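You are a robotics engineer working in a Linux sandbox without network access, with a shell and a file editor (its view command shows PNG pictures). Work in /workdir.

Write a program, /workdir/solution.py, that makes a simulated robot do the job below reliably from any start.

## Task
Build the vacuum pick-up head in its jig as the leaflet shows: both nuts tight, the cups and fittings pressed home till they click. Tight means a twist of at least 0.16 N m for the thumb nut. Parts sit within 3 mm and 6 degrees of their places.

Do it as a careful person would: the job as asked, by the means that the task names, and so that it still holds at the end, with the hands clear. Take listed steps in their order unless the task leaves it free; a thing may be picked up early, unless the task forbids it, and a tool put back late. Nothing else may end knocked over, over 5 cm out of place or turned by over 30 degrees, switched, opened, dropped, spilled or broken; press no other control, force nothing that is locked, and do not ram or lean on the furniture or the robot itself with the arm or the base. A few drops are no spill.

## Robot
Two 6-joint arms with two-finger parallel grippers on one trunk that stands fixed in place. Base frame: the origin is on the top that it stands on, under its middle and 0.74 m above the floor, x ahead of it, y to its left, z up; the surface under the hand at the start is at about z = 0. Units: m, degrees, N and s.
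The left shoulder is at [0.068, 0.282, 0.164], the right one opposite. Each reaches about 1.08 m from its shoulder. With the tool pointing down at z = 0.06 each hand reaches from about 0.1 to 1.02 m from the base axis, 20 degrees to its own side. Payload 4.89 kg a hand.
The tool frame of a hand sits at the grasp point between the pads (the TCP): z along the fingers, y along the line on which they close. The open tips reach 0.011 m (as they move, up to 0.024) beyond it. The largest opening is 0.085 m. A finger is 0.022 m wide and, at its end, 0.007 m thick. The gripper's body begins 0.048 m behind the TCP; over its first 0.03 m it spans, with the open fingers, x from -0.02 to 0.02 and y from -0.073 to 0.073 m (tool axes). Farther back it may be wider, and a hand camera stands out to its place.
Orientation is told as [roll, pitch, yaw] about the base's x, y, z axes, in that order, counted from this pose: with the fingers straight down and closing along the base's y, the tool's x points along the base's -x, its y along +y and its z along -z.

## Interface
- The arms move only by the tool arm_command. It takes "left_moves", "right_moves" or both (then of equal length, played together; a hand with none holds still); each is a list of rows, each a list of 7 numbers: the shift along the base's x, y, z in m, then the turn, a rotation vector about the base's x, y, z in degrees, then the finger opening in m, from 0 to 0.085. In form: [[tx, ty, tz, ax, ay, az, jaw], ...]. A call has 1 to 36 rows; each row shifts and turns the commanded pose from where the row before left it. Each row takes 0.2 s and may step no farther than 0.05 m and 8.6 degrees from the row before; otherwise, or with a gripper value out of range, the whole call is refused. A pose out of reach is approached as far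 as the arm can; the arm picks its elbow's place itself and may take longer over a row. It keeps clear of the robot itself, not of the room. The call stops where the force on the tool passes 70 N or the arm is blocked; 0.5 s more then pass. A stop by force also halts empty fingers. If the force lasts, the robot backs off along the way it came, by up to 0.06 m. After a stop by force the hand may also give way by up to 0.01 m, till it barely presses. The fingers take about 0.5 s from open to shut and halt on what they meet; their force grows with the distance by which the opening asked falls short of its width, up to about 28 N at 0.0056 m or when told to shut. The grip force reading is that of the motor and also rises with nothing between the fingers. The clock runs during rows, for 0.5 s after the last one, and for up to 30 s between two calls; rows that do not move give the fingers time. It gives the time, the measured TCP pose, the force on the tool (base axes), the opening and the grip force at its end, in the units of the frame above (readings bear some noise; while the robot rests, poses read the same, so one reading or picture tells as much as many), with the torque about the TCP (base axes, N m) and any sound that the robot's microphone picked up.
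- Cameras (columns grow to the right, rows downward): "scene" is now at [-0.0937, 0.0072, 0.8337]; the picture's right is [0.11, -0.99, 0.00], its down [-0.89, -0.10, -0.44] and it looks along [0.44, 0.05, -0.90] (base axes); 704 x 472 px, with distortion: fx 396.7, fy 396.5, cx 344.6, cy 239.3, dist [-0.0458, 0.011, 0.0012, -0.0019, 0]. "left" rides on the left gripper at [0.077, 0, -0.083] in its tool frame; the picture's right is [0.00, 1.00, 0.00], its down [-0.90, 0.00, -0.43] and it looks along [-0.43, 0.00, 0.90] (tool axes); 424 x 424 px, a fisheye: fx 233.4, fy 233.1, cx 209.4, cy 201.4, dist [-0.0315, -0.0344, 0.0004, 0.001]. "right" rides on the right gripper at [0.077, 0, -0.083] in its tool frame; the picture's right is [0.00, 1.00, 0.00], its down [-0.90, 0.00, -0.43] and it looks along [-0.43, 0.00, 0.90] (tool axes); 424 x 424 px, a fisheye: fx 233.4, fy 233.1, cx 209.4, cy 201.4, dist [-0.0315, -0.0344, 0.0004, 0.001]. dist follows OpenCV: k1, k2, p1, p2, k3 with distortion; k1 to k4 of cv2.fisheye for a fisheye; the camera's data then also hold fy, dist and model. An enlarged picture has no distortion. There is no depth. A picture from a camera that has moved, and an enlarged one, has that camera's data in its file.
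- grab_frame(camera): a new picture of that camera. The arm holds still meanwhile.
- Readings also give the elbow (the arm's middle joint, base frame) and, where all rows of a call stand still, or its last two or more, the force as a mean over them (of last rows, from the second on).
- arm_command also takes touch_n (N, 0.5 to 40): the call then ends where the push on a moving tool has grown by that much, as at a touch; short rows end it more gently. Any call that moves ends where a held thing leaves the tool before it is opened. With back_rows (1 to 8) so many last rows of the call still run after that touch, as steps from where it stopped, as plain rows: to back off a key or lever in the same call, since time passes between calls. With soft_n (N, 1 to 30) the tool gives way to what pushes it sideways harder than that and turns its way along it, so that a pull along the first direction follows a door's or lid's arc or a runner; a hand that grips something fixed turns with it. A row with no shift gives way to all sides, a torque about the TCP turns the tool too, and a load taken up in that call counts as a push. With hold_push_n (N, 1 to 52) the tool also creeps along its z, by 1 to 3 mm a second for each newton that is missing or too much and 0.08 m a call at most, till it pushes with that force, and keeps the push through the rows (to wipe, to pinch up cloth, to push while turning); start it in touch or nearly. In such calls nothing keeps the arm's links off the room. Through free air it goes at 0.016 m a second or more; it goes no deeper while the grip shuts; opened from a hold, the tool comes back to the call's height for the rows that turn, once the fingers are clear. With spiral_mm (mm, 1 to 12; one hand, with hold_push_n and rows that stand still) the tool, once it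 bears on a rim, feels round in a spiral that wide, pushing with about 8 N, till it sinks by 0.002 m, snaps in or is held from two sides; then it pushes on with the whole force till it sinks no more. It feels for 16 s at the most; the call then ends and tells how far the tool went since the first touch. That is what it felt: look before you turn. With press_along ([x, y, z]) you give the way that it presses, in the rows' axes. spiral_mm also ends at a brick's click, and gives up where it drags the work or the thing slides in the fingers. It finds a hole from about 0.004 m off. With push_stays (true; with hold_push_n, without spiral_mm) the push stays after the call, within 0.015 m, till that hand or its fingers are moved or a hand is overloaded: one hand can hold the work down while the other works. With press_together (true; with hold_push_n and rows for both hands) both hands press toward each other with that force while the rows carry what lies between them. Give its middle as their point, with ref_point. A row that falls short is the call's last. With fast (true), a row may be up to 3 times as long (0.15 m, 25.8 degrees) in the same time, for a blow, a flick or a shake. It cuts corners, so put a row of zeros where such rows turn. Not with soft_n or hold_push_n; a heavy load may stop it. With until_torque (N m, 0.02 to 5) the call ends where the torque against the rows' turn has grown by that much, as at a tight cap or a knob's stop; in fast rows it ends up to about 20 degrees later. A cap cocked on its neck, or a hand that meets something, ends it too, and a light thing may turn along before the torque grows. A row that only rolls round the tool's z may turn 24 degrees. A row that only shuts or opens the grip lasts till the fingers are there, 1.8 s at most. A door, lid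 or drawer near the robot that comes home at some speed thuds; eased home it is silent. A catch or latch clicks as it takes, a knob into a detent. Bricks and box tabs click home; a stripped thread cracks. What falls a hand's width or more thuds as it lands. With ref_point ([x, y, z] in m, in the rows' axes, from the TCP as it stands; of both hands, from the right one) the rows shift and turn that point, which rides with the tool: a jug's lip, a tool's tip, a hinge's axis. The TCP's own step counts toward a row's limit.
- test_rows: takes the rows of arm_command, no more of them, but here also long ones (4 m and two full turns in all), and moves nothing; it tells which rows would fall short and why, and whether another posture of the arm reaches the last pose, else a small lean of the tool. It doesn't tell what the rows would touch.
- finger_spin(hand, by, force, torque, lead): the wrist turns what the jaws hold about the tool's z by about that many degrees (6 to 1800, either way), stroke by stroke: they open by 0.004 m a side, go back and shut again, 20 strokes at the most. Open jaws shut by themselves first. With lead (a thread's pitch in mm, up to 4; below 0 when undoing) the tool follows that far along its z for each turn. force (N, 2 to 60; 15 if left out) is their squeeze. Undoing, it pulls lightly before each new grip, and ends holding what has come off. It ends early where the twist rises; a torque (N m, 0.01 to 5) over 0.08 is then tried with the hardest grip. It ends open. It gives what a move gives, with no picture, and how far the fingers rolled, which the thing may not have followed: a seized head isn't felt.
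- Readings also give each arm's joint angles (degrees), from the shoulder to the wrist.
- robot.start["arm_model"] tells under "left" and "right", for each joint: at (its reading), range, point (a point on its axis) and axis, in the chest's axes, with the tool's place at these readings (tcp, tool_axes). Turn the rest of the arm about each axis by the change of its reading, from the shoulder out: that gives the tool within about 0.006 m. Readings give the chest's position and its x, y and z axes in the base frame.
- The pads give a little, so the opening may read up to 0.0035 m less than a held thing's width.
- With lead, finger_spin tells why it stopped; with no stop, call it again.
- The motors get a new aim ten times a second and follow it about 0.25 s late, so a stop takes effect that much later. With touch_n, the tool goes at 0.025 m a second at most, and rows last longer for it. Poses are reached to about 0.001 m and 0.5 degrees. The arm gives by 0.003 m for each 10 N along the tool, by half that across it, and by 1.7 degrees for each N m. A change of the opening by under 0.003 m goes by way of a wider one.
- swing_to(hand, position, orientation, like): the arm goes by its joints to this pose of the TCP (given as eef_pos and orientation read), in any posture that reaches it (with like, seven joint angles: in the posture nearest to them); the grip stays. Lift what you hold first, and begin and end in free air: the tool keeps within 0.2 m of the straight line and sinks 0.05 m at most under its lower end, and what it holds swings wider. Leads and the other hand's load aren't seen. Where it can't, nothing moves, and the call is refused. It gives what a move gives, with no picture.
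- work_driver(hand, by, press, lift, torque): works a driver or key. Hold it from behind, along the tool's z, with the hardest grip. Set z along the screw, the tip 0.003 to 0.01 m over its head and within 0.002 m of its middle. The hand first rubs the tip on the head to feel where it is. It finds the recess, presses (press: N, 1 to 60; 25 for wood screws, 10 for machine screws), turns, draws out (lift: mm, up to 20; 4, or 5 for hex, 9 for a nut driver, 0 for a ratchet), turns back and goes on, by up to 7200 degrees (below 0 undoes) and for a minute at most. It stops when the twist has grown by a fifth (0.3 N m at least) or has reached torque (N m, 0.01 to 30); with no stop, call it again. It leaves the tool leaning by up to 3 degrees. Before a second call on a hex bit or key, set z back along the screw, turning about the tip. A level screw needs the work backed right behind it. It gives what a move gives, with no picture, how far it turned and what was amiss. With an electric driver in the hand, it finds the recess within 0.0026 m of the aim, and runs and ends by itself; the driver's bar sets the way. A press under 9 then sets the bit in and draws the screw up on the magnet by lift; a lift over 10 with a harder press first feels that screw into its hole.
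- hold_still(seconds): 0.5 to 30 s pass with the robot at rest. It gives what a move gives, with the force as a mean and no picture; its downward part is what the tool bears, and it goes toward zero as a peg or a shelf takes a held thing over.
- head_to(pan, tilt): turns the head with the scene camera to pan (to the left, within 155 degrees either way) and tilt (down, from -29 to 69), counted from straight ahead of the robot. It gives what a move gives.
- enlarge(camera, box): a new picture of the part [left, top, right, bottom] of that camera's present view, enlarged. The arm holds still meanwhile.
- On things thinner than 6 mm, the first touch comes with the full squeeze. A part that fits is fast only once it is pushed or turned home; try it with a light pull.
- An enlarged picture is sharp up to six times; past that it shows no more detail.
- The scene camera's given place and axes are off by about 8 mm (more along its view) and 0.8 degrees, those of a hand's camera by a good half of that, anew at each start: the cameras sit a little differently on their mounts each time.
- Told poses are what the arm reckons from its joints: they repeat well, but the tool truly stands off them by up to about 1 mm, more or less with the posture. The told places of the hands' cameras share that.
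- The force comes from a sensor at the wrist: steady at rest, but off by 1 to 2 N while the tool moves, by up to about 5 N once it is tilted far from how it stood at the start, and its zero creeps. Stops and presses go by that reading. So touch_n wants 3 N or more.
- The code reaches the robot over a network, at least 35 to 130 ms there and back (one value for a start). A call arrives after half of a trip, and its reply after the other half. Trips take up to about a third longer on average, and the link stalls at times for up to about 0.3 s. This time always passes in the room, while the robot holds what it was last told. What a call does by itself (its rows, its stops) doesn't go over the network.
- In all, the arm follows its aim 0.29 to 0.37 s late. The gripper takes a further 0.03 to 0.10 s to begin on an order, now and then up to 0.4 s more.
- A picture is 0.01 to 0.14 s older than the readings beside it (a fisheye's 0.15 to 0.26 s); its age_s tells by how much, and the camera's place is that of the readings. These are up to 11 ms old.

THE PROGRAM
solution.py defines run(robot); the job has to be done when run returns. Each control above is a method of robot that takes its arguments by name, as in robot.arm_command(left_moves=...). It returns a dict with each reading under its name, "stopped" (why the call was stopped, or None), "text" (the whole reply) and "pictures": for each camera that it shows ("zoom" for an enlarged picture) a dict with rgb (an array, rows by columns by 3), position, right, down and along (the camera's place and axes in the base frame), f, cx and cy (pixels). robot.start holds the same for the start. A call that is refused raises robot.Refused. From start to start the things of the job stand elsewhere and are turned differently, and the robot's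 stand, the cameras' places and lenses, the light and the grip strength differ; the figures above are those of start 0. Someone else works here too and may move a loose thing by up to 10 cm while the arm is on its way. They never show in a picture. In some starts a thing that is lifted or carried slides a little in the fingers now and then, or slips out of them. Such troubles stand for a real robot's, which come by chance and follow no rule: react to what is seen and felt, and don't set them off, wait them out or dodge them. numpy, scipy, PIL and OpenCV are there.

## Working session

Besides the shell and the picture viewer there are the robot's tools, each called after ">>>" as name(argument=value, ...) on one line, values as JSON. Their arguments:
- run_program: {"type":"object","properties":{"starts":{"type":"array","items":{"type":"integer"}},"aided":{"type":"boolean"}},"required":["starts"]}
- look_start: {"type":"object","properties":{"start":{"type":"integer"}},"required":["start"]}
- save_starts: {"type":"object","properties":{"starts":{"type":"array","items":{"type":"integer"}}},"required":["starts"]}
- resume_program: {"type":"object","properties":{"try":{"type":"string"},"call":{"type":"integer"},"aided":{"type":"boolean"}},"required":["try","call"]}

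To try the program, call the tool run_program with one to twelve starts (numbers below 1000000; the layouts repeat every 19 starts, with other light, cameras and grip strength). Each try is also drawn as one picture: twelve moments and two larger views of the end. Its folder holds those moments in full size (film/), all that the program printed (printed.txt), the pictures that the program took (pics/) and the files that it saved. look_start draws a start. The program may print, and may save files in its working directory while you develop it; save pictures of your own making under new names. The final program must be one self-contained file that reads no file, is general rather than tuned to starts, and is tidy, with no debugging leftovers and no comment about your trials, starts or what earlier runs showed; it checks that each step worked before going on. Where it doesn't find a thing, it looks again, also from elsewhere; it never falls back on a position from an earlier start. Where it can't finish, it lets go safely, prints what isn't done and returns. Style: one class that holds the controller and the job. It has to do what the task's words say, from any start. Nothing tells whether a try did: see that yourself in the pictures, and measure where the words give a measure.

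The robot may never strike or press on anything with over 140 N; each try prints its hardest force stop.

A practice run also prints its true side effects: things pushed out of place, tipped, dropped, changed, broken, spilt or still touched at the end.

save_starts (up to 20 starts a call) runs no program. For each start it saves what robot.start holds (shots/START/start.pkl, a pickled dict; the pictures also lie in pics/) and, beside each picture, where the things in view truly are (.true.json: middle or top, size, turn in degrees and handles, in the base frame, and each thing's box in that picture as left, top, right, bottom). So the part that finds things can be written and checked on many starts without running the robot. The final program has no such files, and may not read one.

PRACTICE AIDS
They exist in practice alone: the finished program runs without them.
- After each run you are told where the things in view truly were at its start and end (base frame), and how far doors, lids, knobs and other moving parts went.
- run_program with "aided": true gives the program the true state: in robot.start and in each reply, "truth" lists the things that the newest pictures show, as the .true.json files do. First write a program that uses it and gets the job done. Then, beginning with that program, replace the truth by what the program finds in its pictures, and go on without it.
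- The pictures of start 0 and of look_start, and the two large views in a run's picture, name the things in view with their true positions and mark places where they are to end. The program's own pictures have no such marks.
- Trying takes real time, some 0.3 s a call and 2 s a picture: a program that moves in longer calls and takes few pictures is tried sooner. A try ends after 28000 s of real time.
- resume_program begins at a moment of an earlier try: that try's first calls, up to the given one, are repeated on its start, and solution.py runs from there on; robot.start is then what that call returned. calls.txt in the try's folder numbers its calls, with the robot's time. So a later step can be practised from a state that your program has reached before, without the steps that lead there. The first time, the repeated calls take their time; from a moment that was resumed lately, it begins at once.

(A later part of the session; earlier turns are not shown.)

```bash
cd /workdir; ls; wc -l main.py; sed -n 1,420p main.py
```

```text
dev
main.py
mk.sh
pics
runs
shots
solution.py
start0
957 main.py
"""Builds the vacuum pick-up head in its jig, in the order of the leaflet."""
from types import SimpleNamespace as Record

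import cv2
import numpy as np
from scipy.optimize import least_squares
from scipy.spatial.transform import Rotation

# ---------------------------------------------------------------- the robot
SIDE = {"left": 1, "right": -1}
OTHER = {"left": "right", "right": "left"}
WRIST_OFFSET = 0.134            # how far the tool hangs beside the arm's plane
POINTING_DOWN = np.diag([-1.0, 1.0, -1.0])
CAMERA_PLACE = np.array([0.077, 0.0, -0.083])
CAMERA_AXES = Rotation.from_euler("ZX", [90, -25.48], degrees=True).as_matrix()
FINGER_HALF_WIDTH = 0.011
PAD_LENGTH = 0.0375
WIDE_OPEN = 0.085

# ---------------------------------------------------------------- the parts
# The manifold's frame: the middle of its top between the studs, x along it, y toward the ports.
MANIFOLD_HEIGHT = 0.026
MANIFOLD_BOXES = (((-0.115, -0.017, -0.026), (0.115, 0.017, 0)), ((-0.072, 0.017, -0.026), (0.072, 0.041, 0)))
BORES = (-0.06, -0.02, 0.02, 0.06)
STUDS = (-0.1, 0.1)
PORTS = ((-0.054, "fitting"), (-0.018, "fitting"), (0.018, "sensor"), (0.054, "silencer"))
PORT_ROW = 0.029
RING_RADII = (0.011, 0.006)
COVER_SIZE = (0.224, 0.030, 0.006)
COVER_REST = 0.014
JIG_SIZE = (0.268, 0.092, 0.008)
JIG_SCREW = (0.1242, 0.0375)
JIG_NEST = -0.0103              # the line of the bores, from the middle of the jig
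BOARD_TOP = 0.013
WOOD = np.array([1.0, 0.8, 0.55])

# Round parts, upright: profile is (height, radius) from the foot up, painted the heights that
# have the paint, foot the foot's height where the part is laid out, bite the fingertips' height.
STUB = [(0, 0.003), (0.001, 0.004), (0.008, 0.004)]
ROUND = {
    "buffer": Record(paint="red", foot=0.010, width=0.014, bite=0.007, painted=(0, 0.016),
                     profile=[(0, 0.006), (0.001, 0.007), (0.015, 0.007), (0.016, 0.006)]),
    "stem": Record(paint="brass", foot=0.010, width=0.008, bite=0.012, painted=(0, 0.035),
                   profile=[(0, 0.0062), (0.0008, 0.007), (0.005, 0.007), (0.005, 0.004), (0.028, 0.004),
                            (0.028, 0.0025), (0.0342, 0.0025), (0.035, 0.0017)]),
    "nut": Record(paint="brass", foot=0.0, width=0.022, bite=0.004, painted=(0, 0.015),
                  profile=[(0, 0.0075), (0.004, 0.0075), (0.004, 0.0107), (0.0145, 0.0107), (0.015, 0.010)]),
    "fitting": Record(paint="blue", foot=0.006, width=0.014, bite=0.017, painted=(0.023, 0.029),
                      profile=STUB + [(0.008, 0.0075), (0.0229, 0.0075), (0.023, 0.007), (0.0284, 0.007), (0.029, 0.0064)]),
    "sensor": Record(paint="orange", foot=0.006, width=0.018, bite=0.018, painted=(0.0081, 0.030),
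                     profile=STUB + [(0.0081, 0.009), (0.030, 0.009), (0.0301, 0.008), (0.034, 0.008), (0.034, 0.006),
                                     (0.041, 0.006)]),
    "silencer": Record(paint="white", foot=0.006, width=0.0156, bite=0.020, painted=(0.014, 0.042),
                       profile=STUB + [(0.008, 0.008), (0.0139, 0.008), (0.014, 0.0078), (0.0405, 0.0078), (0.042, 0.0063)]),
    "cup": Record(paint="green", foot=0.010, width=0.0205, bite=0.008, painted=(0, 0.023),
                  profile=[(0, 0.007), (0.008, 0.007), (0.0115, 0.010), (0.014, 0.008), (0.0168, 0.010), (0.0193, 0.008),
                           (0.023, 0.0103)]),
}

# Where a part's foot first meets its seat and where it ends, in the manifold's frame.
SEAT = {"buffer": (0, -0.0215), "stem": (0, -0.0055), "cover": (0.0295, 0), "nut": (0.015, 0.006),
        "fitting": (0, -0.008), "sensor": (0, -0.008), "silencer": (0, -0.008), "cup": (0.0295, 0.0225)}
LEAFLET = ([("manifold", 0, 0)] + [(kind, x, 0) for kind in ("buffer", "stem") for x in BORES] + [("cover", 0, 0)]
           + [("nut", x, 0) for x in STUDS] + [(kind, x, PORT_ROW) for x, kind in PORTS] + [("cup", x, 0) for x in BORES])


class Setback(Exception):
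    """A step did not go as it should."""


# ---------------------------------------------------------------- geometry
def rigid(axes=np.eye(3), place=(0, 0, 0)):
    pose = np.eye(4)
    pose[:3, :3], pose[:3, 3] = axes, place
    return pose


def level(place, yaw=0.0):
    return rigid(Rotation.from_euler("z", yaw, degrees=True).as_matrix(), place)


def tool_axes(yaw, pitch=0.0, roll=0.0):
    return Rotation.from_euler("ZYX", [yaw, pitch, roll], degrees=True).as_matrix() @ POINTING_DOWN


def tool_angles(pose):
    return Rotation.from_matrix(pose[:3, :3] @ POINTING_DOWN).as_euler("ZYX", degrees=True)


def carried(pose, points):
    return np.asarray(points) @ pose[:3, :3].T + pose[:3, 3]


def nudged(pose, change):
    """The pose shifted and turned (radians) in its own axes."""
    return pose @ rigid(Rotation.from_rotvec(change[3:]).as_matrix(), change[:3])


def raised(pose, height):
    return rigid(place=(0, 0, height)) @ pose


def backed(pose, distance):
    """A tool's pose drawn back along its fingers."""
    return pose @ rigid(place=(0, 0, -distance))


def wrapped(angle, period=360):
    return (angle + period / 2) % period - period / 2


def bearing(vector):
    return np.degrees(np.arctan2(vector[1], vector[0]))


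def heading(angle):
    return np.array([np.cos(np.radians(angle)), np.sin(np.radians(angle)), 0.0])


def lean(pose):
    return np.degrees(np.arccos(np.clip(pose[2, 2], -1, 1)))


def tip_reach(opening):
    """How far the fingertips stand out beyond the tool's point at this opening."""
    return np.sqrt(0.05715 ** 2 - (opening / 2 - 0.006) ** 2) - 0.03285


def corners(low, high):
    return np.array([[x, y, z] for x in (low[0], high[0]) for y in (low[1], high[1]) for z in (low[2], high[2])])


def circle(centre, radius, count=48, inward=False):
    """An outline: points, tangents and outward directions."""
    angles = np.arange(count) * 2 * np.pi / count
    out = np.stack([np.cos(angles), np.sin(angles), 0 * angles], 1)
    return np.stack([np.add(centre, radius * out), np.cross([0, 0, 1], out), -out if inward else out])


def line(start, end, out, count):
    points = np.linspace(start, end, count)
    along = (points[-1] - points[0]) / np.linalg.norm(points[-1] - points[0])
    return np.stack([points, np.tile(along, (count, 1)), np.tile(out, (count, 1))])


def rectangle(length, width, z=0.0):
    x, y, gap = length / 2, width / 2, 0.003
    sides = [line((gap - x, s * y, z), (x - gap, s * y, z), (0, s, 0), 70) for s in (-1, 1)]
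    return sides + [line((s * x, gap - y, z), (s * x, y - gap, z), (s, 0, 0), 16) for s in (-1, 1)]


def project(view, points):
    local = (np.asarray(points) - view.pose[:3, 3]) @ view.pose[:3, :3]
    return local[..., :2] / np.maximum(local[..., 2:], 1e-3) * view.f + view.centre


def on_plane(view, pixels, z):
    flat = (np.asarray(pixels, float) - view.centre) / view.f
    rays = np.concatenate([flat, np.ones(flat.shape[:-1] + (1,))], -1) @ view.pose[:3, :3].T
    return view.pose[:3, 3] + rays * (z - view.pose[2, 3]) / rays[..., 2:]


def hidden(view, points, boxes):
    """Which points lie behind or in one of the boxes (pose, low corner, high corner)."""
    covered = np.zeros(len(points), bool)
    for pose, low, high in boxes:
        inverse = np.linalg.inv(pose)
        eye = carried(inverse, view.pose[:3, 3])
        rays = carried(inverse, points) - eye + 1e-12
        first, second = (np.asarray(low) - eye) / rays, (np.asarray(high) - eye) / rays
        enter, leave = np.minimum(first, second).max(1), np.maximum(first, second).min(1)
        covered |= (enter < leave) & (enter < 1) & (leave > 0)
    return covered


def gap(points, boxes):
    """The least distance from the points to the boxes."""
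    local = [(carried(np.linalg.inv(pose), points), low, high) for pose, low, high in boxes]
    return min((np.linalg.norm(np.maximum(np.maximum(low - p, p - high), 0), axis=-1).min() for p, low, high in local),
               default=1.0)


def boxes_of(kind, pose):
    """The boxes that a thing fills."""
    if kind == "manifold":
        return [(pose, low, high) for low, high in MANIFOLD_BOXES]
    if kind == "jig":
        half = np.array(JIG_SIZE) * (0.5, 0.5, 0)
        return [(pose, -half - (0, 0, JIG_SIZE[2]), half)]
    size = COVER_SIZE if kind == "cover" else (ROUND[kind].width,) * 2 + (ROUND[kind].profile[-1][0],)
    half = np.array(size) * (0.5, 0.5, 0)
    return [(pose, -half, half + (0, 0, size[2]))]


def paints(rgb):
    """Masks of the colours that the parts have, from a white-balanced picture."""
    red, green, blue = np.moveaxis(rgb + 4, -1, 0)
    warm, cool, bright = np.log(red / green), np.log(blue / green), rgb.max(-1)
    lit = bright > 24
    return {"red": lit & (warm > 0.75) & (cool > -0.55),
            "orange": lit & (warm > 0.56) & (cool < -0.55) & (warm > 0.45 - 0.12 * cool),
            "brass": lit & (cool < -0.72) & (warm < 0.5 - 0.12 * cool),
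            "green": (bright > 14) & (warm < -0.2) & (cool < 0.0),
            "blue": lit & (cool > 0.17) & (warm < 0.02),
            "white": (np.abs(warm - 0.06) < 0.16) & (cool > -0.27) & (cool < 0.1) & (bright > 70)}


class HeadBuilder:
    """Drives the arms and cameras and does the job."""

    def __init__(self, robot):
        self.robot = robot
        self.now = robot.start
        chest = np.array(self.now["chest position"])
        self.foot = {h: (chest + self.now["arm_model"][h]["point"][0]) * [1, 1, 0] for h in SIDE}
        self.lens = dict(robot.start["pictures"])
        self.jaw = {h: WIDE_OPEN for h in SIDE}
        self.mount = {h: rigid(CAMERA_AXES, CAMERA_PLACE) for h in SIDE}
        self.scene_mount = np.eye(4)
        self.calibrated = set()
        self.gain = {}
        self.hand = None            # the working hand; the other one is parked
        self.seen = {}              # rough poses of the things, by kind
        self.jig = None
        self.manifold = None
        self.seated = False         # whether the manifold is in the jig
        self.held = None            # the pose of the held thing in the tool's frame
        self.built = []             # (kind, pose in the manifold's frame) of what is in place

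    # ------------------------------------------------------------ the arms
    def pose(self, hand=None):
        hand = hand or self.hand
        roll, pitch, yaw = self.now[hand + "_orientation"]
        return rigid(tool_axes(yaw, pitch, roll), self.now[hand + "_eef_pos"])

    def opening(self):
        return self.now[self.hand + "_grip_width"]

    def force(self):
        return np.array(self.now[self.hand + "_ft_force"])

    def arm_bearing(self, hand, place):
        """The bearing of the arm's plane when its tool is at this place."""
        span = (place - self.foot[hand])[:2]
        aside = np.degrees(np.arcsin(min(1.0, WRIST_OFFSET / np.linalg.norm(span))))
        return wrapped(bearing(span) + SIDE[hand] * aside)

    def path(self, hand, start, goal, step=0.04):
        """Poses along a straight line; the wrist turns the way that keeps it off its stops."""
        ends = np.array([tool_angles(start), tool_angles(goal)])
        for angles, pose in zip(ends, (start, goal)):
            arm = self.arm_bearing(hand, pose[:3, 3])
            angles[0] = arm + wrapped(angles[0] - arm)
        shift = goal[:3, 3] - start[:3, 3]
        count = int(max(np.linalg.norm(shift) / step, np.abs(ends[1] - ends[0]).sum() / 8)) + 1
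        return [rigid(tool_axes(*(ends[0] + share * (ends[1] - ends[0]))), start[:3, 3] + share * shift)
                for share in np.arange(1, count + 1) / count]

    def rows(self, hand, poses):
        rows, before = [], self.pose(hand)
        for pose in poses:
            turn = Rotation.from_matrix(pose[:3, :3] @ before[:3, :3].T).as_rotvec(degrees=True)
            rows.append([float(v) for v in (*(pose[:3, 3] - before[:3, 3]), *turn, self.jaw[hand])])
            before = pose
        return rows

    def play(self, hand, poses, **options):
        rows = self.rows(hand, poses)
        for first in range(0, len(rows), 36):
            self.now = self.robot.arm_command(**{hand + "_moves": rows[first:first + 36]}, **options)
            if self.now["stopped"]:
                break
        if self.held is not None and self.opening() < 0.003:
            self.held = None
            raise Setback("the part slipped out of the fingers")

    def route(self, goals, step=0.04):
        poses = [self.pose()]
        for goal in goals:
            poses += self.path(self.hand, poses[-1], goal, step) + [goal]
        return poses[1:]

    def move(self, *goals, step=0.04):
        """Goes through free air by these poses and comes to rest at the last."""
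        self.play(self.hand, self.route(goals, step) + [goals[-1]])
        if np.linalg.norm(self.pose()[:3, 3] - goals[-1][:3, 3]) > 0.005:
            raise Setback(f"the {self.hand} hand did not get there: {self.now['stopped']}")

    def over(self, goal, tips):
        """The way to a pose that keeps the fingertips at least this high between up and down."""
        here, floor = self.pose(), tips + 0.028
        up, across = raised(here, max(0, floor - here[2, 3])), raised(goal, max(0, floor - goal[2, 3]))
        return [up] * bool(here[2, 3] < floor - 0.003) + [across] + [goal] * bool(goal[2, 3] < floor)

    def reachable(self, goals):
        poses = [self.pose()]
        for goal in goals:
            way = self.path(self.hand, poses[-1], goal)
            poses += way[::-6][::-1]
        reply = self.robot.test_rows(**{self.hand + "_moves": self.rows(self.hand, poses[1:])})
        return "fall short" not in reply["text"]

    def feel_to(self, goal, force, **options):
        """Goes toward a pose till the tool meets this force; tells how far short it stopped."""
        self.play(self.hand, self.path(self.hand, self.pose(), goal, 0.003), touch_n=force, **options)
        short = self.pose()[:3, 3] - goal[:3, 3]
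        self.heard = self.now.get("heard")
        if not self.now["stopped"] and np.linalg.norm(short) > 0.0015:
            self.play(self.hand, [rigid(place=short) @ self.pose()])
        return np.linalg.norm(short)

    def set_jaw(self, opening):
        self.jaw[self.hand] = float(np.clip(opening, 0, WIDE_OPEN))
        self.play(self.hand, [self.pose()])

    def swing(self, hand, direction, radius, height):
        """Turns the whole arm about its foot, the tool pointing down and facing outward."""
        here = self.pose(hand)
        arm = self.arm_bearing(hand, here[:3, 3])
        span = np.sqrt(max(np.sum((here[:2, 3] - self.foot[hand][:2]) ** 2) - WRIST_OFFSET ** 2, 0))
        yaw, pitch, roll = tool_angles(here)
        start = np.array([arm, span, here[2, 3], wrapped(yaw - arm), pitch, roll])
        change = np.array([direction, radius, height, 0, 0, 0]) - start
        shift = np.radians(abs(change[0])) * (max(span, radius) + 0.03) + np.hypot(*change[1:3])
        count = int(max(shift / 0.048, (abs(change[0] + change[3]) + np.abs(change[4:]).sum()) / 8)) + 1
        poses = []
        for share in np.arange(1, count + 1) / count:
            arm, span, z, twist, pitch, roll = start + share * change
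            place = self.foot[hand] + span * heading(arm) + WRIST_OFFSET * heading(arm - 90 * SIDE[hand])
            poses.append(rigid(tool_axes(arm + twist, pitch, roll), place + [0, 0, z]))
        self.play(hand, poses)

    def park(self, hand):
        """Swings the arm to the back, where its shoulder and its shadow are off the work."""
        here = self.pose(hand)
        self.play(hand, self.path(hand, here, raised(here, max(0, min(0.12, 0.38 - here[2, 3])))))
        self.swing(hand, 0, 0.42, 0.40)
        self.swing(hand, 166 * SIDE[hand], 0.50, 0.45)
        if hand == self.hand:
            self.hand = None

    def use(self, hand):
        if hand == self.hand:
            return
        if self.hand:
            self.park(self.hand)
        self.swing(hand, 0, 0.42, 0.40)
        self.swing(hand, -40 * SIDE[hand], 0.44, 0.22)
        self.hand = hand
        if hand not in self.calibrated:
            self.calibrate()

    # ------------------------------------------------------------ the cameras
    def look(self, points, camera=None):
        """An enlarged, white-balanced view that holds these points."""
        camera = camera or self.hand
        lens = self.lens[camera]
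        if camera == "scene":
            eye = rigid(np.array([lens["right"], lens["down"], lens["along"]]).T, lens["position"])
        else:
            eye = self.pose() @ self.mount[camera]
        flat = project(Record(pose=eye, f=1.0, centre=0.0), points)
        low, high = flat.min(0), flat.max(0)
        window = np.array([low, [high[0], low[1]], high, [low[0], high[1]]])
        if lens["model"] == "fisheye":
            radius = np.linalg.norm(window, axis=1, keepdims=True)
            angle = np.arctan(radius)
            window = window / radius * angle * (1 + lens["dist"][0] * angle ** 2 + lens["dist"][1] * angle ** 4)
        pixels = window * lens["f"] + [lens["cx"], lens["cy"]]
        size = np.array(lens["rgb"].shape[1::-1])
        low = np.clip(np.floor([pixels[[0, 3], 0].mean(), pixels[[0, 1], 1].mean()]), 0, size - 24)
        high = np.clip(np.ceil([pixels[[1, 2], 0].mean(), pixels[[2, 3], 1].mean()]), low + 24, size)
        picture = self.robot.enlarge(camera=camera, box=[float(v) for v in (*low, *high)])["pictures"]["zoom"]
        return self.view_of(camera, picture)

    def view_of(self, camera, picture):
        rgb = cv2.GaussianBlur(np.asarray(picture["rgb"], np.float32), (0, 0), 0.9)
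        if camera not in self.gain:
            wood = np.median(rgb[(rgb[..., 0] > 1.2 * rgb[..., 2]) & (rgb[..., 1] > 50)], axis=0)
            self.gain[camera] = (WOOD / WOOD[1] * wood[1] / wood).astype(np.float32)
        rgb = rgb * self.gain[camera]
        axes = Rotation.from_matrix(np.array([picture["right"], picture["down"], picture["along"]]).T).as_matrix()
        view = Record(camera=camera, rgb=rgb, paints=paints(rgb), f=picture["f"], boxes=[],
                      centre=np.array([picture["cx"], picture["cy"]]), size=np.array(rgb.shape[1::-1]))
        if camera == "scene":
            view.pose = self.scene_mount @ rigid(axes, picture["position"])
        else:
            view.tool = rigid(axes @ CAMERA_AXES.T, self.pose()[:3, 3])
            view.pose = view.tool @ self.mount[camera]
            view.boxes = self.gripper_boxes(view.tool, self.opening())
        return view

    @staticmethod
    def gripper_boxes(tool, opening):
        tip, inner, half = tip_reach(opening) + 0.001, opening / 2 - 0.0007, FINGER_HALF_WIDTH + 0.001
        boxes = [(tool, (-0.021, -0.075, -0.12), (0.021, 0.075, -0.03))]
        for side in (tool, tool @ level((0, 0, 0), 180)):
            boxes += [(side, (-half, inner, -0.03), (half, inner + 0.010, tip)),
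                      (side, (-half, inner, -0.03), (half, inner + 0.018, tip - 0.018)),
                      (side, (-0.02, inner + 0.003, -0.03), (0.02, inner + 0.035, tip - PAD_LENGTH + 0.003))]
        return boxes

    # ------------------------------------------------------------ matching shapes to pictures
    def find_edges(self, view, pose, outline, reach):
        """Where the outline's points lie in the picture, searched square to it within reach."""
        (points, tangents, outward), colours = outline
        world = carried(pose, points)
        pixels = project(view, world)
        along = project(view, carried(pose, points + 1e-4 * tangents)) - pixels
        normals = along[:, ::-1] * [1, -1] / np.maximum(np.linalg.norm(along, axis=1, keepdims=True), 1e-9)
        normals *= np.sign(np.sum(normals * (project(view, carried(pose, points + 1e-4 * outward)) - pixels), 1))[:, None]
        keep = ((pixels > 5) & (pixels < view.size - 6)).all(1) & ~hidden(view, world, view.boxes)
        if keep.sum() < 8:
            return None
        points, pixels, normals, colours = points[keep], pixels[keep], normals[keep], colours[keep]
        scale = view.f / ((world[keep] - view.pose[:3, 3]) @ view.pose[:3, 2])
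        half = int(2 * max(reach * np.median(scale), 2.5)) + 5
        steps = np.arange(-half, half + 1) / 2
        probes = (pixels[:, None] + steps[:, None] * normals[:, None]).astype(np.float32)
        shades = cv2.remap(view.rgb, probes, None, cv2.INTER_LINEAR, borderMode=cv2.BORDER_REPLICATE)
```

```bash
cd /workdir; sed -n 420,700p main.py
```

```text
        shades = cv2.remap(view.rgb, probes, None, cv2.INTER_LINEAR, borderMode=cv2.BORDER_REPLICATE)
        slope = np.linalg.norm(shades[:, 6:-4] - shades[:, 4:-6], axis=-1)
        fits = np.ones(slope.shape)
        for colour in set(colours) - {""}:
            painted = cv2.remap(view.paints[colour].astype(np.uint8), probes[colours == colour], None, cv2.INTER_NEAREST)
            fits[colours == colour] = painted[:, :-10] * (1 - 0.75 * painted[:, 10:])
        best = np.clip((slope * fits).argmax(1), 1, slope.shape[1] - 2)
        index = np.arange(len(best))
        before, peak, after = (slope[index, best + k] for k in (-1, 0, 1))
        between = np.clip(0.5 * (before - after) / np.minimum(before - 2 * peak + after, -1e-6), -1, 1)
        found = (peak > 2.5) & (fits[index, best] > 0)
        edges = pixels + (steps[best + 5] + between / 2)[:, None] * normals
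        return Record(view=view, sought=len(found), points=points[found], edges=edges[found],
                      normals=normals[found], scale=scale[found])

    def fit(self, views, outline_of, pose, slack, reaches=(0.003, 0.0015, 0.0007), mount_slack=None):
        """Fits a thing's pose to the edges in the views; slack (m, degrees; own axes) tells how far it
        may be off. With mount_slack the camera's mount is fitted too. Returns the pose and the share
        of its outline that the pictures confirm."""
        slack = np.array([*slack, *(mount_slack or np.zeros(6))]) * np.tile([1, 1, 1, *np.radians([1, 1, 1])], 2)
        free, amounts = slack > 0, np.zeros(np.count_nonzero(slack))
        eyes = {id(view): view.pose for view in views}

        def posed(amounts):
            change = np.zeros(12)
            change[free] = amounts * slack[free]
            for view in views:
                view.pose = nudged(eyes[id(view)], change[6:])
            return nudged(pose, change[:6])

        def misses(amounts):
            trial = posed(amounts)
            return np.concatenate([np.sum((project(m.view, carried(trial, m.points)) - m.edges) * m.normals, 1) / m.scale
                                   for m in matches])

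        def cost(amounts):
            miss, soft = misses(amounts), reach / 4
            weight = np.sqrt(25 * len(views) / len(miss)) / 1e-4
            return np.r_[weight * soft * np.sign(miss) * np.sqrt(np.log1p((miss / soft) ** 2)), amounts]

        for reach in reaches:
            trial = posed(amounts)
            matches = [m for m in (self.find_edges(v, trial, outline_of(v, trial), reach) for v in views) if m]
            if sum(len(m.points) for m in matches) < 12:
                return trial, 0.0
            amounts = least_squares(cost, amounts, max_nfev=25).x
        tolerance = np.maximum(0.0004, 1.2 / np.concatenate([m.scale for m in matches]))
        share = np.sum(np.abs(misses(amounts)) < tolerance) / sum(m.sought for m in matches)
        return posed(amounts), share

    @staticmethod
    def joined(pieces):
        """One outline from (piece, colour of its inner side) pairs."""
        return (np.concatenate([piece for piece, _ in pieces], 1),
                np.concatenate([[colour] * piece.shape[1] for piece, colour in pieces]))

    def ring_outline(self, *_):
        return self.joined([(circle((x, PORT_ROW, 0), radius, inward=radius < 0.01), ROUND[kind].paint)
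                            for x, kind in PORTS for radius in RING_RADII])

    def cover_outline(self, view, pose):
        """The cover's frame is in the middle of its underside; a side that shows ends at the lower edge."""
        eye = carried(np.linalg.inv(pose), view.pose[:3, 3])
        pieces = []
        for top, bottom in zip(rectangle(*COVER_SIZE), rectangle(*COVER_SIZE[:2])):
            pieces.append((bottom if (eye - top[0, 0]) @ top[2, 0] > 0 else top, "blue"))
        return self.joined(pieces)

    def jig_outline(self, *_):
        screws = [circle((x * JIG_SCREW[0], y * JIG_SCREW[1], 0), 0.004, 24) for x in (-1, 1) for y in (-1, 1)]
        return self.joined([(piece, "") for piece in rectangle(*JIG_SIZE[:2], -0.0004) + screws])

    @staticmethod
    def silhouette(view, pose, kind):
        """The mask of a round part's paint as the view would show it."""
        part = ROUND[kind]
        mask = np.zeros(view.size[::-1], np.uint8)
        rims = [project(view, carried(pose, circle((0, 0, z), r, 32)[0])) for z, r in part.profile]
        eye = carried(np.linalg.inv(pose), view.pose[:3, 3])
        heights = np.array(part.profile)[:, 0]
        middles = (heights[1:] + heights[:-1]) / 2
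        for k in np.argsort(-np.abs(middles - eye[2])):
            hull = cv2.convexHull(np.round(np.clip(np.r_[rims[k], rims[k + 1]], -5e3, 5e3) * 8).astype(np.int32))
            cv2.fillConvexPoly(mask, hull, int(part.painted[0] <= middles[k] <= part.painted[1]), shift=3)
        return mask

    def round_outline(self, kind, floor=-1.0):
        """The outline of a round part's paint, as far as it stands above the floor."""
        part = ROUND[kind]
        profile = [(z, r) for z, r in part.profile if part.painted[0] <= z <= part.painted[1]]

        def outline(view, pose):
            eye = carried(np.linalg.inv(pose), view.pose[:3, 3])
            pieces = [circle((0, 0, z), r, int(r * 9000)) for z, r in profile]
            for (z0, r0), (z1, r1) in zip(profile, profile[1:]):
                if z1 - z0 < 0.002:
                    continue
                cosine = (r0 + (r1 - r0) / (z1 - z0) * (eye[2] - z0)) / np.hypot(*eye[:2])
                for side in (-1, 1) if abs(cosine) < 0.95 else ():
                    out = heading(bearing(eye) + side * np.degrees(np.arccos(cosine)))
                    pieces.append(line(r0 * out + (0, 0, z0), r1 * out + (0, 0, z1), out, int((z1 - z0) * 1400)))
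            shape = np.concatenate(pieces, 1)
            mask = self.silhouette(view, pose, kind)
            depth = cv2.distanceTransform(mask, cv2.DIST_L2, 3) + cv2.distanceTransform(1 - mask, cv2.DIST_L2, 3)
            world = carried(pose, shape[0])
            pixels = project(view, world)
            outside = project(view, carried(pose, shape[0] + 0.0004 * shape[2])) - pixels
            outside = pixels + 2.5 * outside / np.maximum(np.linalg.norm(outside, axis=1, keepdims=True), 1e-9)
            at, beyond = (tuple(np.clip(np.round(p), 0, view.size - 1).astype(int).T[::-1]) for p in (pixels, outside))
            keep = (depth[at] < 1.5) & (mask[beyond] == 0) & (world[:, 2] > floor)
            return self.joined([(shape[:, keep], part.paint)])

        return outline

    def matched(self, view, pose, kind, within):
        """The pose of a round part, slid at its height to where its paint shows."""
        mask = self.silhouette(view, pose, kind)
        left, top, width, height = cv2.boundingRect(mask)
        if width == 0:
            return pose, 0.0
        middle = carried(pose, (0, 0, np.mean(ROUND[kind].painted)))
        margin = int(within * view.f / np.linalg.norm(middle - view.pose[:3, 3]))
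        rim = max(3, min(width, height) // 6)
        shape = np.pad(mask[top:top + height, left:left + width], rim)
        halo = cv2.dilate(shape, np.ones((2 * rim + 1,) * 2, np.uint8)) - shape
        pattern = (shape / shape.sum() - 0.7 * halo / halo.sum()).astype(np.float32)
        paint = np.pad(view.paints[ROUND[kind].paint].astype(np.float32), margin + rim)
        scores = cv2.matchTemplate(paint[top:top + height + 2 * (margin + rim), left:left + width + 2 * (margin + rim)],
                                   pattern, cv2.TM_CCORR)
        _, score, _, best = cv2.minMaxLoc(scores)
        there = on_plane(view, project(view, middle) + best - margin, middle[2])
        return rigid(place=there - middle) @ pose, score

    @staticmethod
    def patches(view, colour, z, smallest):
        """The patches of a colour on the table's work area, as if they lay flat at this height."""
        found = []
        mask = cv2.morphologyEx(view.paints[colour].astype(np.uint8), cv2.MORPH_CLOSE, np.ones((3, 3), np.uint8))
        for contour in cv2.findContours(mask, cv2.RETR_EXTERNAL, cv2.CHAIN_APPROX_NONE)[0]:
            rim = (on_plane(view, contour[:, 0], z)[:, :2] * 1000).astype(np.float32)
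            (x, y), sides, angle = cv2.minAreaRect(rim)
            area = cv2.contourArea(rim) / 1e6
            if area > smallest and -60 < x < 560 and abs(y) < 560:
                found.append(Record(place=np.array([x / 1000, y / 1000, z]), area=area, long=max(sides) / 1000,
                                    short=min(sides) / 1000, angle=angle + 90 * (sides[1] > sides[0])))
        return found

    # ------------------------------------------------------------ finding things
    def spot_manifold(self, view, z):
        """The manifold, from its orange ring and the two blue ones in line with it."""
        def rings(colour):
            return [p.place for p in self.patches(view, colour, z, 1.5e-4) if p.long < 0.03]

        blue = rings("blue")
        for orange in rings("orange"):
            for far in blue:
                if abs(np.linalg.norm(orange - far) - 0.072) < 0.008 and any(
                        np.linalg.norm(near - (orange + far) / 2) < 0.004 for near in blue):
                    return [level((orange + far) / 2, bearing(orange - far)) @ rigid(place=(0.018, -PORT_ROW, 0))]
        return []

    def spot_cover(self, view, z):
        return [level(p.place - (0, 0, COVER_SIZE[2]), wrapped(p.angle + 90, 180) - 90)
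                for p in self.patches(view, "blue", z + COVER_SIZE[2], 0.004)
                if 0.19 < p.long < 0.26 and p.short < 0.05]

    def spot_jig(self, view):
        return [level(p.place, wrapped(p.angle + 90, 180) - 90) for p in self.patches(view, "white", JIG_SIZE[2], 0.012)
                if 0.24 < p.long < 0.31 and 0.07 < p.short < 0.125 and p.place[0] < 0.45]

    def spot_round(self, view, kind):
        part = ROUND[kind]
        middle = np.mean(part.painted)
        found = []
        for patch in self.patches(view, part.paint, part.foot + middle, 4e-5):
            if patch.long > 0.06:
                continue
            pose, score = self.matched(view, rigid(place=patch.place - (0, 0, middle)), kind, 0.006)
            if score > 0.4:
                found.append((score, pose))
        return found

    def note(self, views):
        """Takes stock of the loose things that these views show."""
        self.seen = {kind: [] for kind in (*ROUND, "manifold", "cover")}
        for view in views:
            self.seen["manifold"] = self.seen["manifold"] or self.spot_manifold(view, MANIFOLD_HEIGHT)
            self.seen["cover"] = self.seen["cover"] or self.spot_cover(view, COVER_REST)
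        if self.seated:
            self.seen["manifold"] = []
        taken = [box for pose in self.seen["manifold"] + [self.manifold] * self.seated for box in boxes_of("manifold", pose)]
        found = [(score, kind, pose) for view in views for kind in ROUND for score, pose in self.spot_round(view, kind)]
        for score, kind, pose in sorted(found, key=lambda entry: -entry[0]):
            if gap(pose[None, :3, 3], taken) > 0.011 and self.nearest_column(pose[:3, 3])[0] > 0.085:
                self.seen[kind].append(pose)
                taken.append((pose, (-0.004, -0.004, -1), (0.004, 0.004, 1)))

    def survey(self):
        """Looks the table over with the head camera, both arms parked."""
        if self.hand:
            self.park(self.hand)
        self.now = self.robot.head_to(pan=0, tilt=64)
        self.lens["scene"] = self.robot.grab_frame(camera="scene")["pictures"]["scene"]
        views = [self.look(corners((0.04, y - 0.2, 0), (0.56, y + 0.2, 0)), "scene") for y in (0, 0.27, -0.27)]
        self.note(views)
        if self.jig is None:
            self.jig = next(iter(self.spot_jig(views[0])), None)

    def shift_survey(self, shift):
        """Takes the head camera's error out of what it has seen and will see."""
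        shift = rigid(place=shift * (1, 1, 0))
        self.scene_mount = shift @ self.scene_mount
        self.seen = {kind: [shift @ pose for pose in poses] for kind, poses in self.seen.items()}

    def rings_view(self, margin=0.018):
        view = self.look(carried(self.manifold, corners((-0.054 - margin, PORT_ROW - margin, 0),
                                                        (0.054 + margin, PORT_ROW + margin, 0))))
        view.boxes += self.built_boxes()
        return view

    def calibrate(self):
        """Fits the hand camera's mount to pictures of the manifold's rings from all round."""
        hand = self.hand
        middle = carried(self.manifold, (0, PORT_ROW, 0))
        arm = self.arm_bearing(hand, middle)
        self.jaw[hand] = WIDE_OPEN
        self.move(rigid(tool_axes(arm), middle + (0, 0, 0.17)))
        if not self.seated:
            self.find_manifold()
            middle = carried(self.manifold, (0, PORT_ROW, 0))
        views = []
        for turn, pitch, height, ahead in ((0, 0, 0.17, 0), (-60, -15, 0.11, -0.01), (-130, 0, 0.10, 0.03), (-60, 0, 0.09, 0),
                                           (0, 15, 0.10, 0.02), (65, 0, 0.08, -0.02), (130, 0, 0.11, 0.03)):
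            self.move(rigid(tool_axes(arm + turn, pitch), middle + ahead * heading(arm + turn) + (0, 0, height)))
            views.append(self.rings_view(0.024))
        self.manifold, share = self.fit(views, self.ring_outline, self.manifold, (0.01, 0.01, 0.0005, 0, 0, 3),
                                        (0.009, 0.004, 0.002, 0.001), (0.005, 0.005, 0.005, 0.7, 0.7, 0.7))
        if share < 0.6:
            raise Setback("the camera could not be calibrated")
        self.mount[hand] = np.linalg.inv(views[0].tool) @ views[0].pose
        self.calibrated.add(hand)

    def find_manifold(self):
        middle = carried(self.manifold, (0, PORT_ROW, 0))
        view = self.look(corners(middle - (0.13, 0.13, 0), middle + (0.13, 0.13, 0)))
        found = self.spot_manifold(view, MANIFOLD_HEIGHT)
        if not found:
            raise Setback("the manifold is not where it was")
        self.manifold, _ = self.fit([view], self.ring_outline, found[0], (0.01, 0.01, 0, 0, 0, 3))

    def find_jig(self):
        self.move(rigid(tool_axes(self.lengthwise(self.jig)), self.jig[:3, 3] + (0, 0, 0.2)))
        view = self.look(carried(self.jig, corners((-0.16, -0.08, 0), (0.16, 0.08, 0))))
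        for rough in self.spot_jig(view):
            jig, share = self.fit([view], self.jig_outline, rough, (0.01, 0.01, 0, 0, 0, 3), (0.006, 0.003, 0.0015))
            if share > 0.6:
                self.shift_survey(jig[:3, 3] - self.jig[:3, 3])
                self.jig = jig
                return
        raise Setback("the jig was not found")

    def track_manifold(self):
        """Follows the manifold's play in its jig."""
        pose, share = self.fit([self.rings_view()], self.ring_outline, self.manifold, (0.001, 0.001, 0, 0, 0, 0.3),
                               (0.002, 0.001, 0.0007))
        if share > 0.5:
            self.manifold = pose

    def built_boxes(self):
        return [box for kind, pose in self.built if kind != "buffer" for box in boxes_of(kind, self.manifold @ pose)]

    # ------------------------------------------------------------ gripping
    def nearest_column(self, place):
        """Distance and bearing to the nearest upright part of the robot itself."""
        spans = [(column - place)[:2] for column in (np.zeros(3), *self.foot.values())]
        span = min(spans, key=np.linalg.norm)
        return np.linalg.norm(span), bearing(span)

    def lengthwise(self, pose):
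        """The tool's yaw that puts the fingers on the long sides of a thing."""
        return 90 * -SIDE[self.hand] + wrapped(bearing(pose[:3, 0]) - 90, 180)
```

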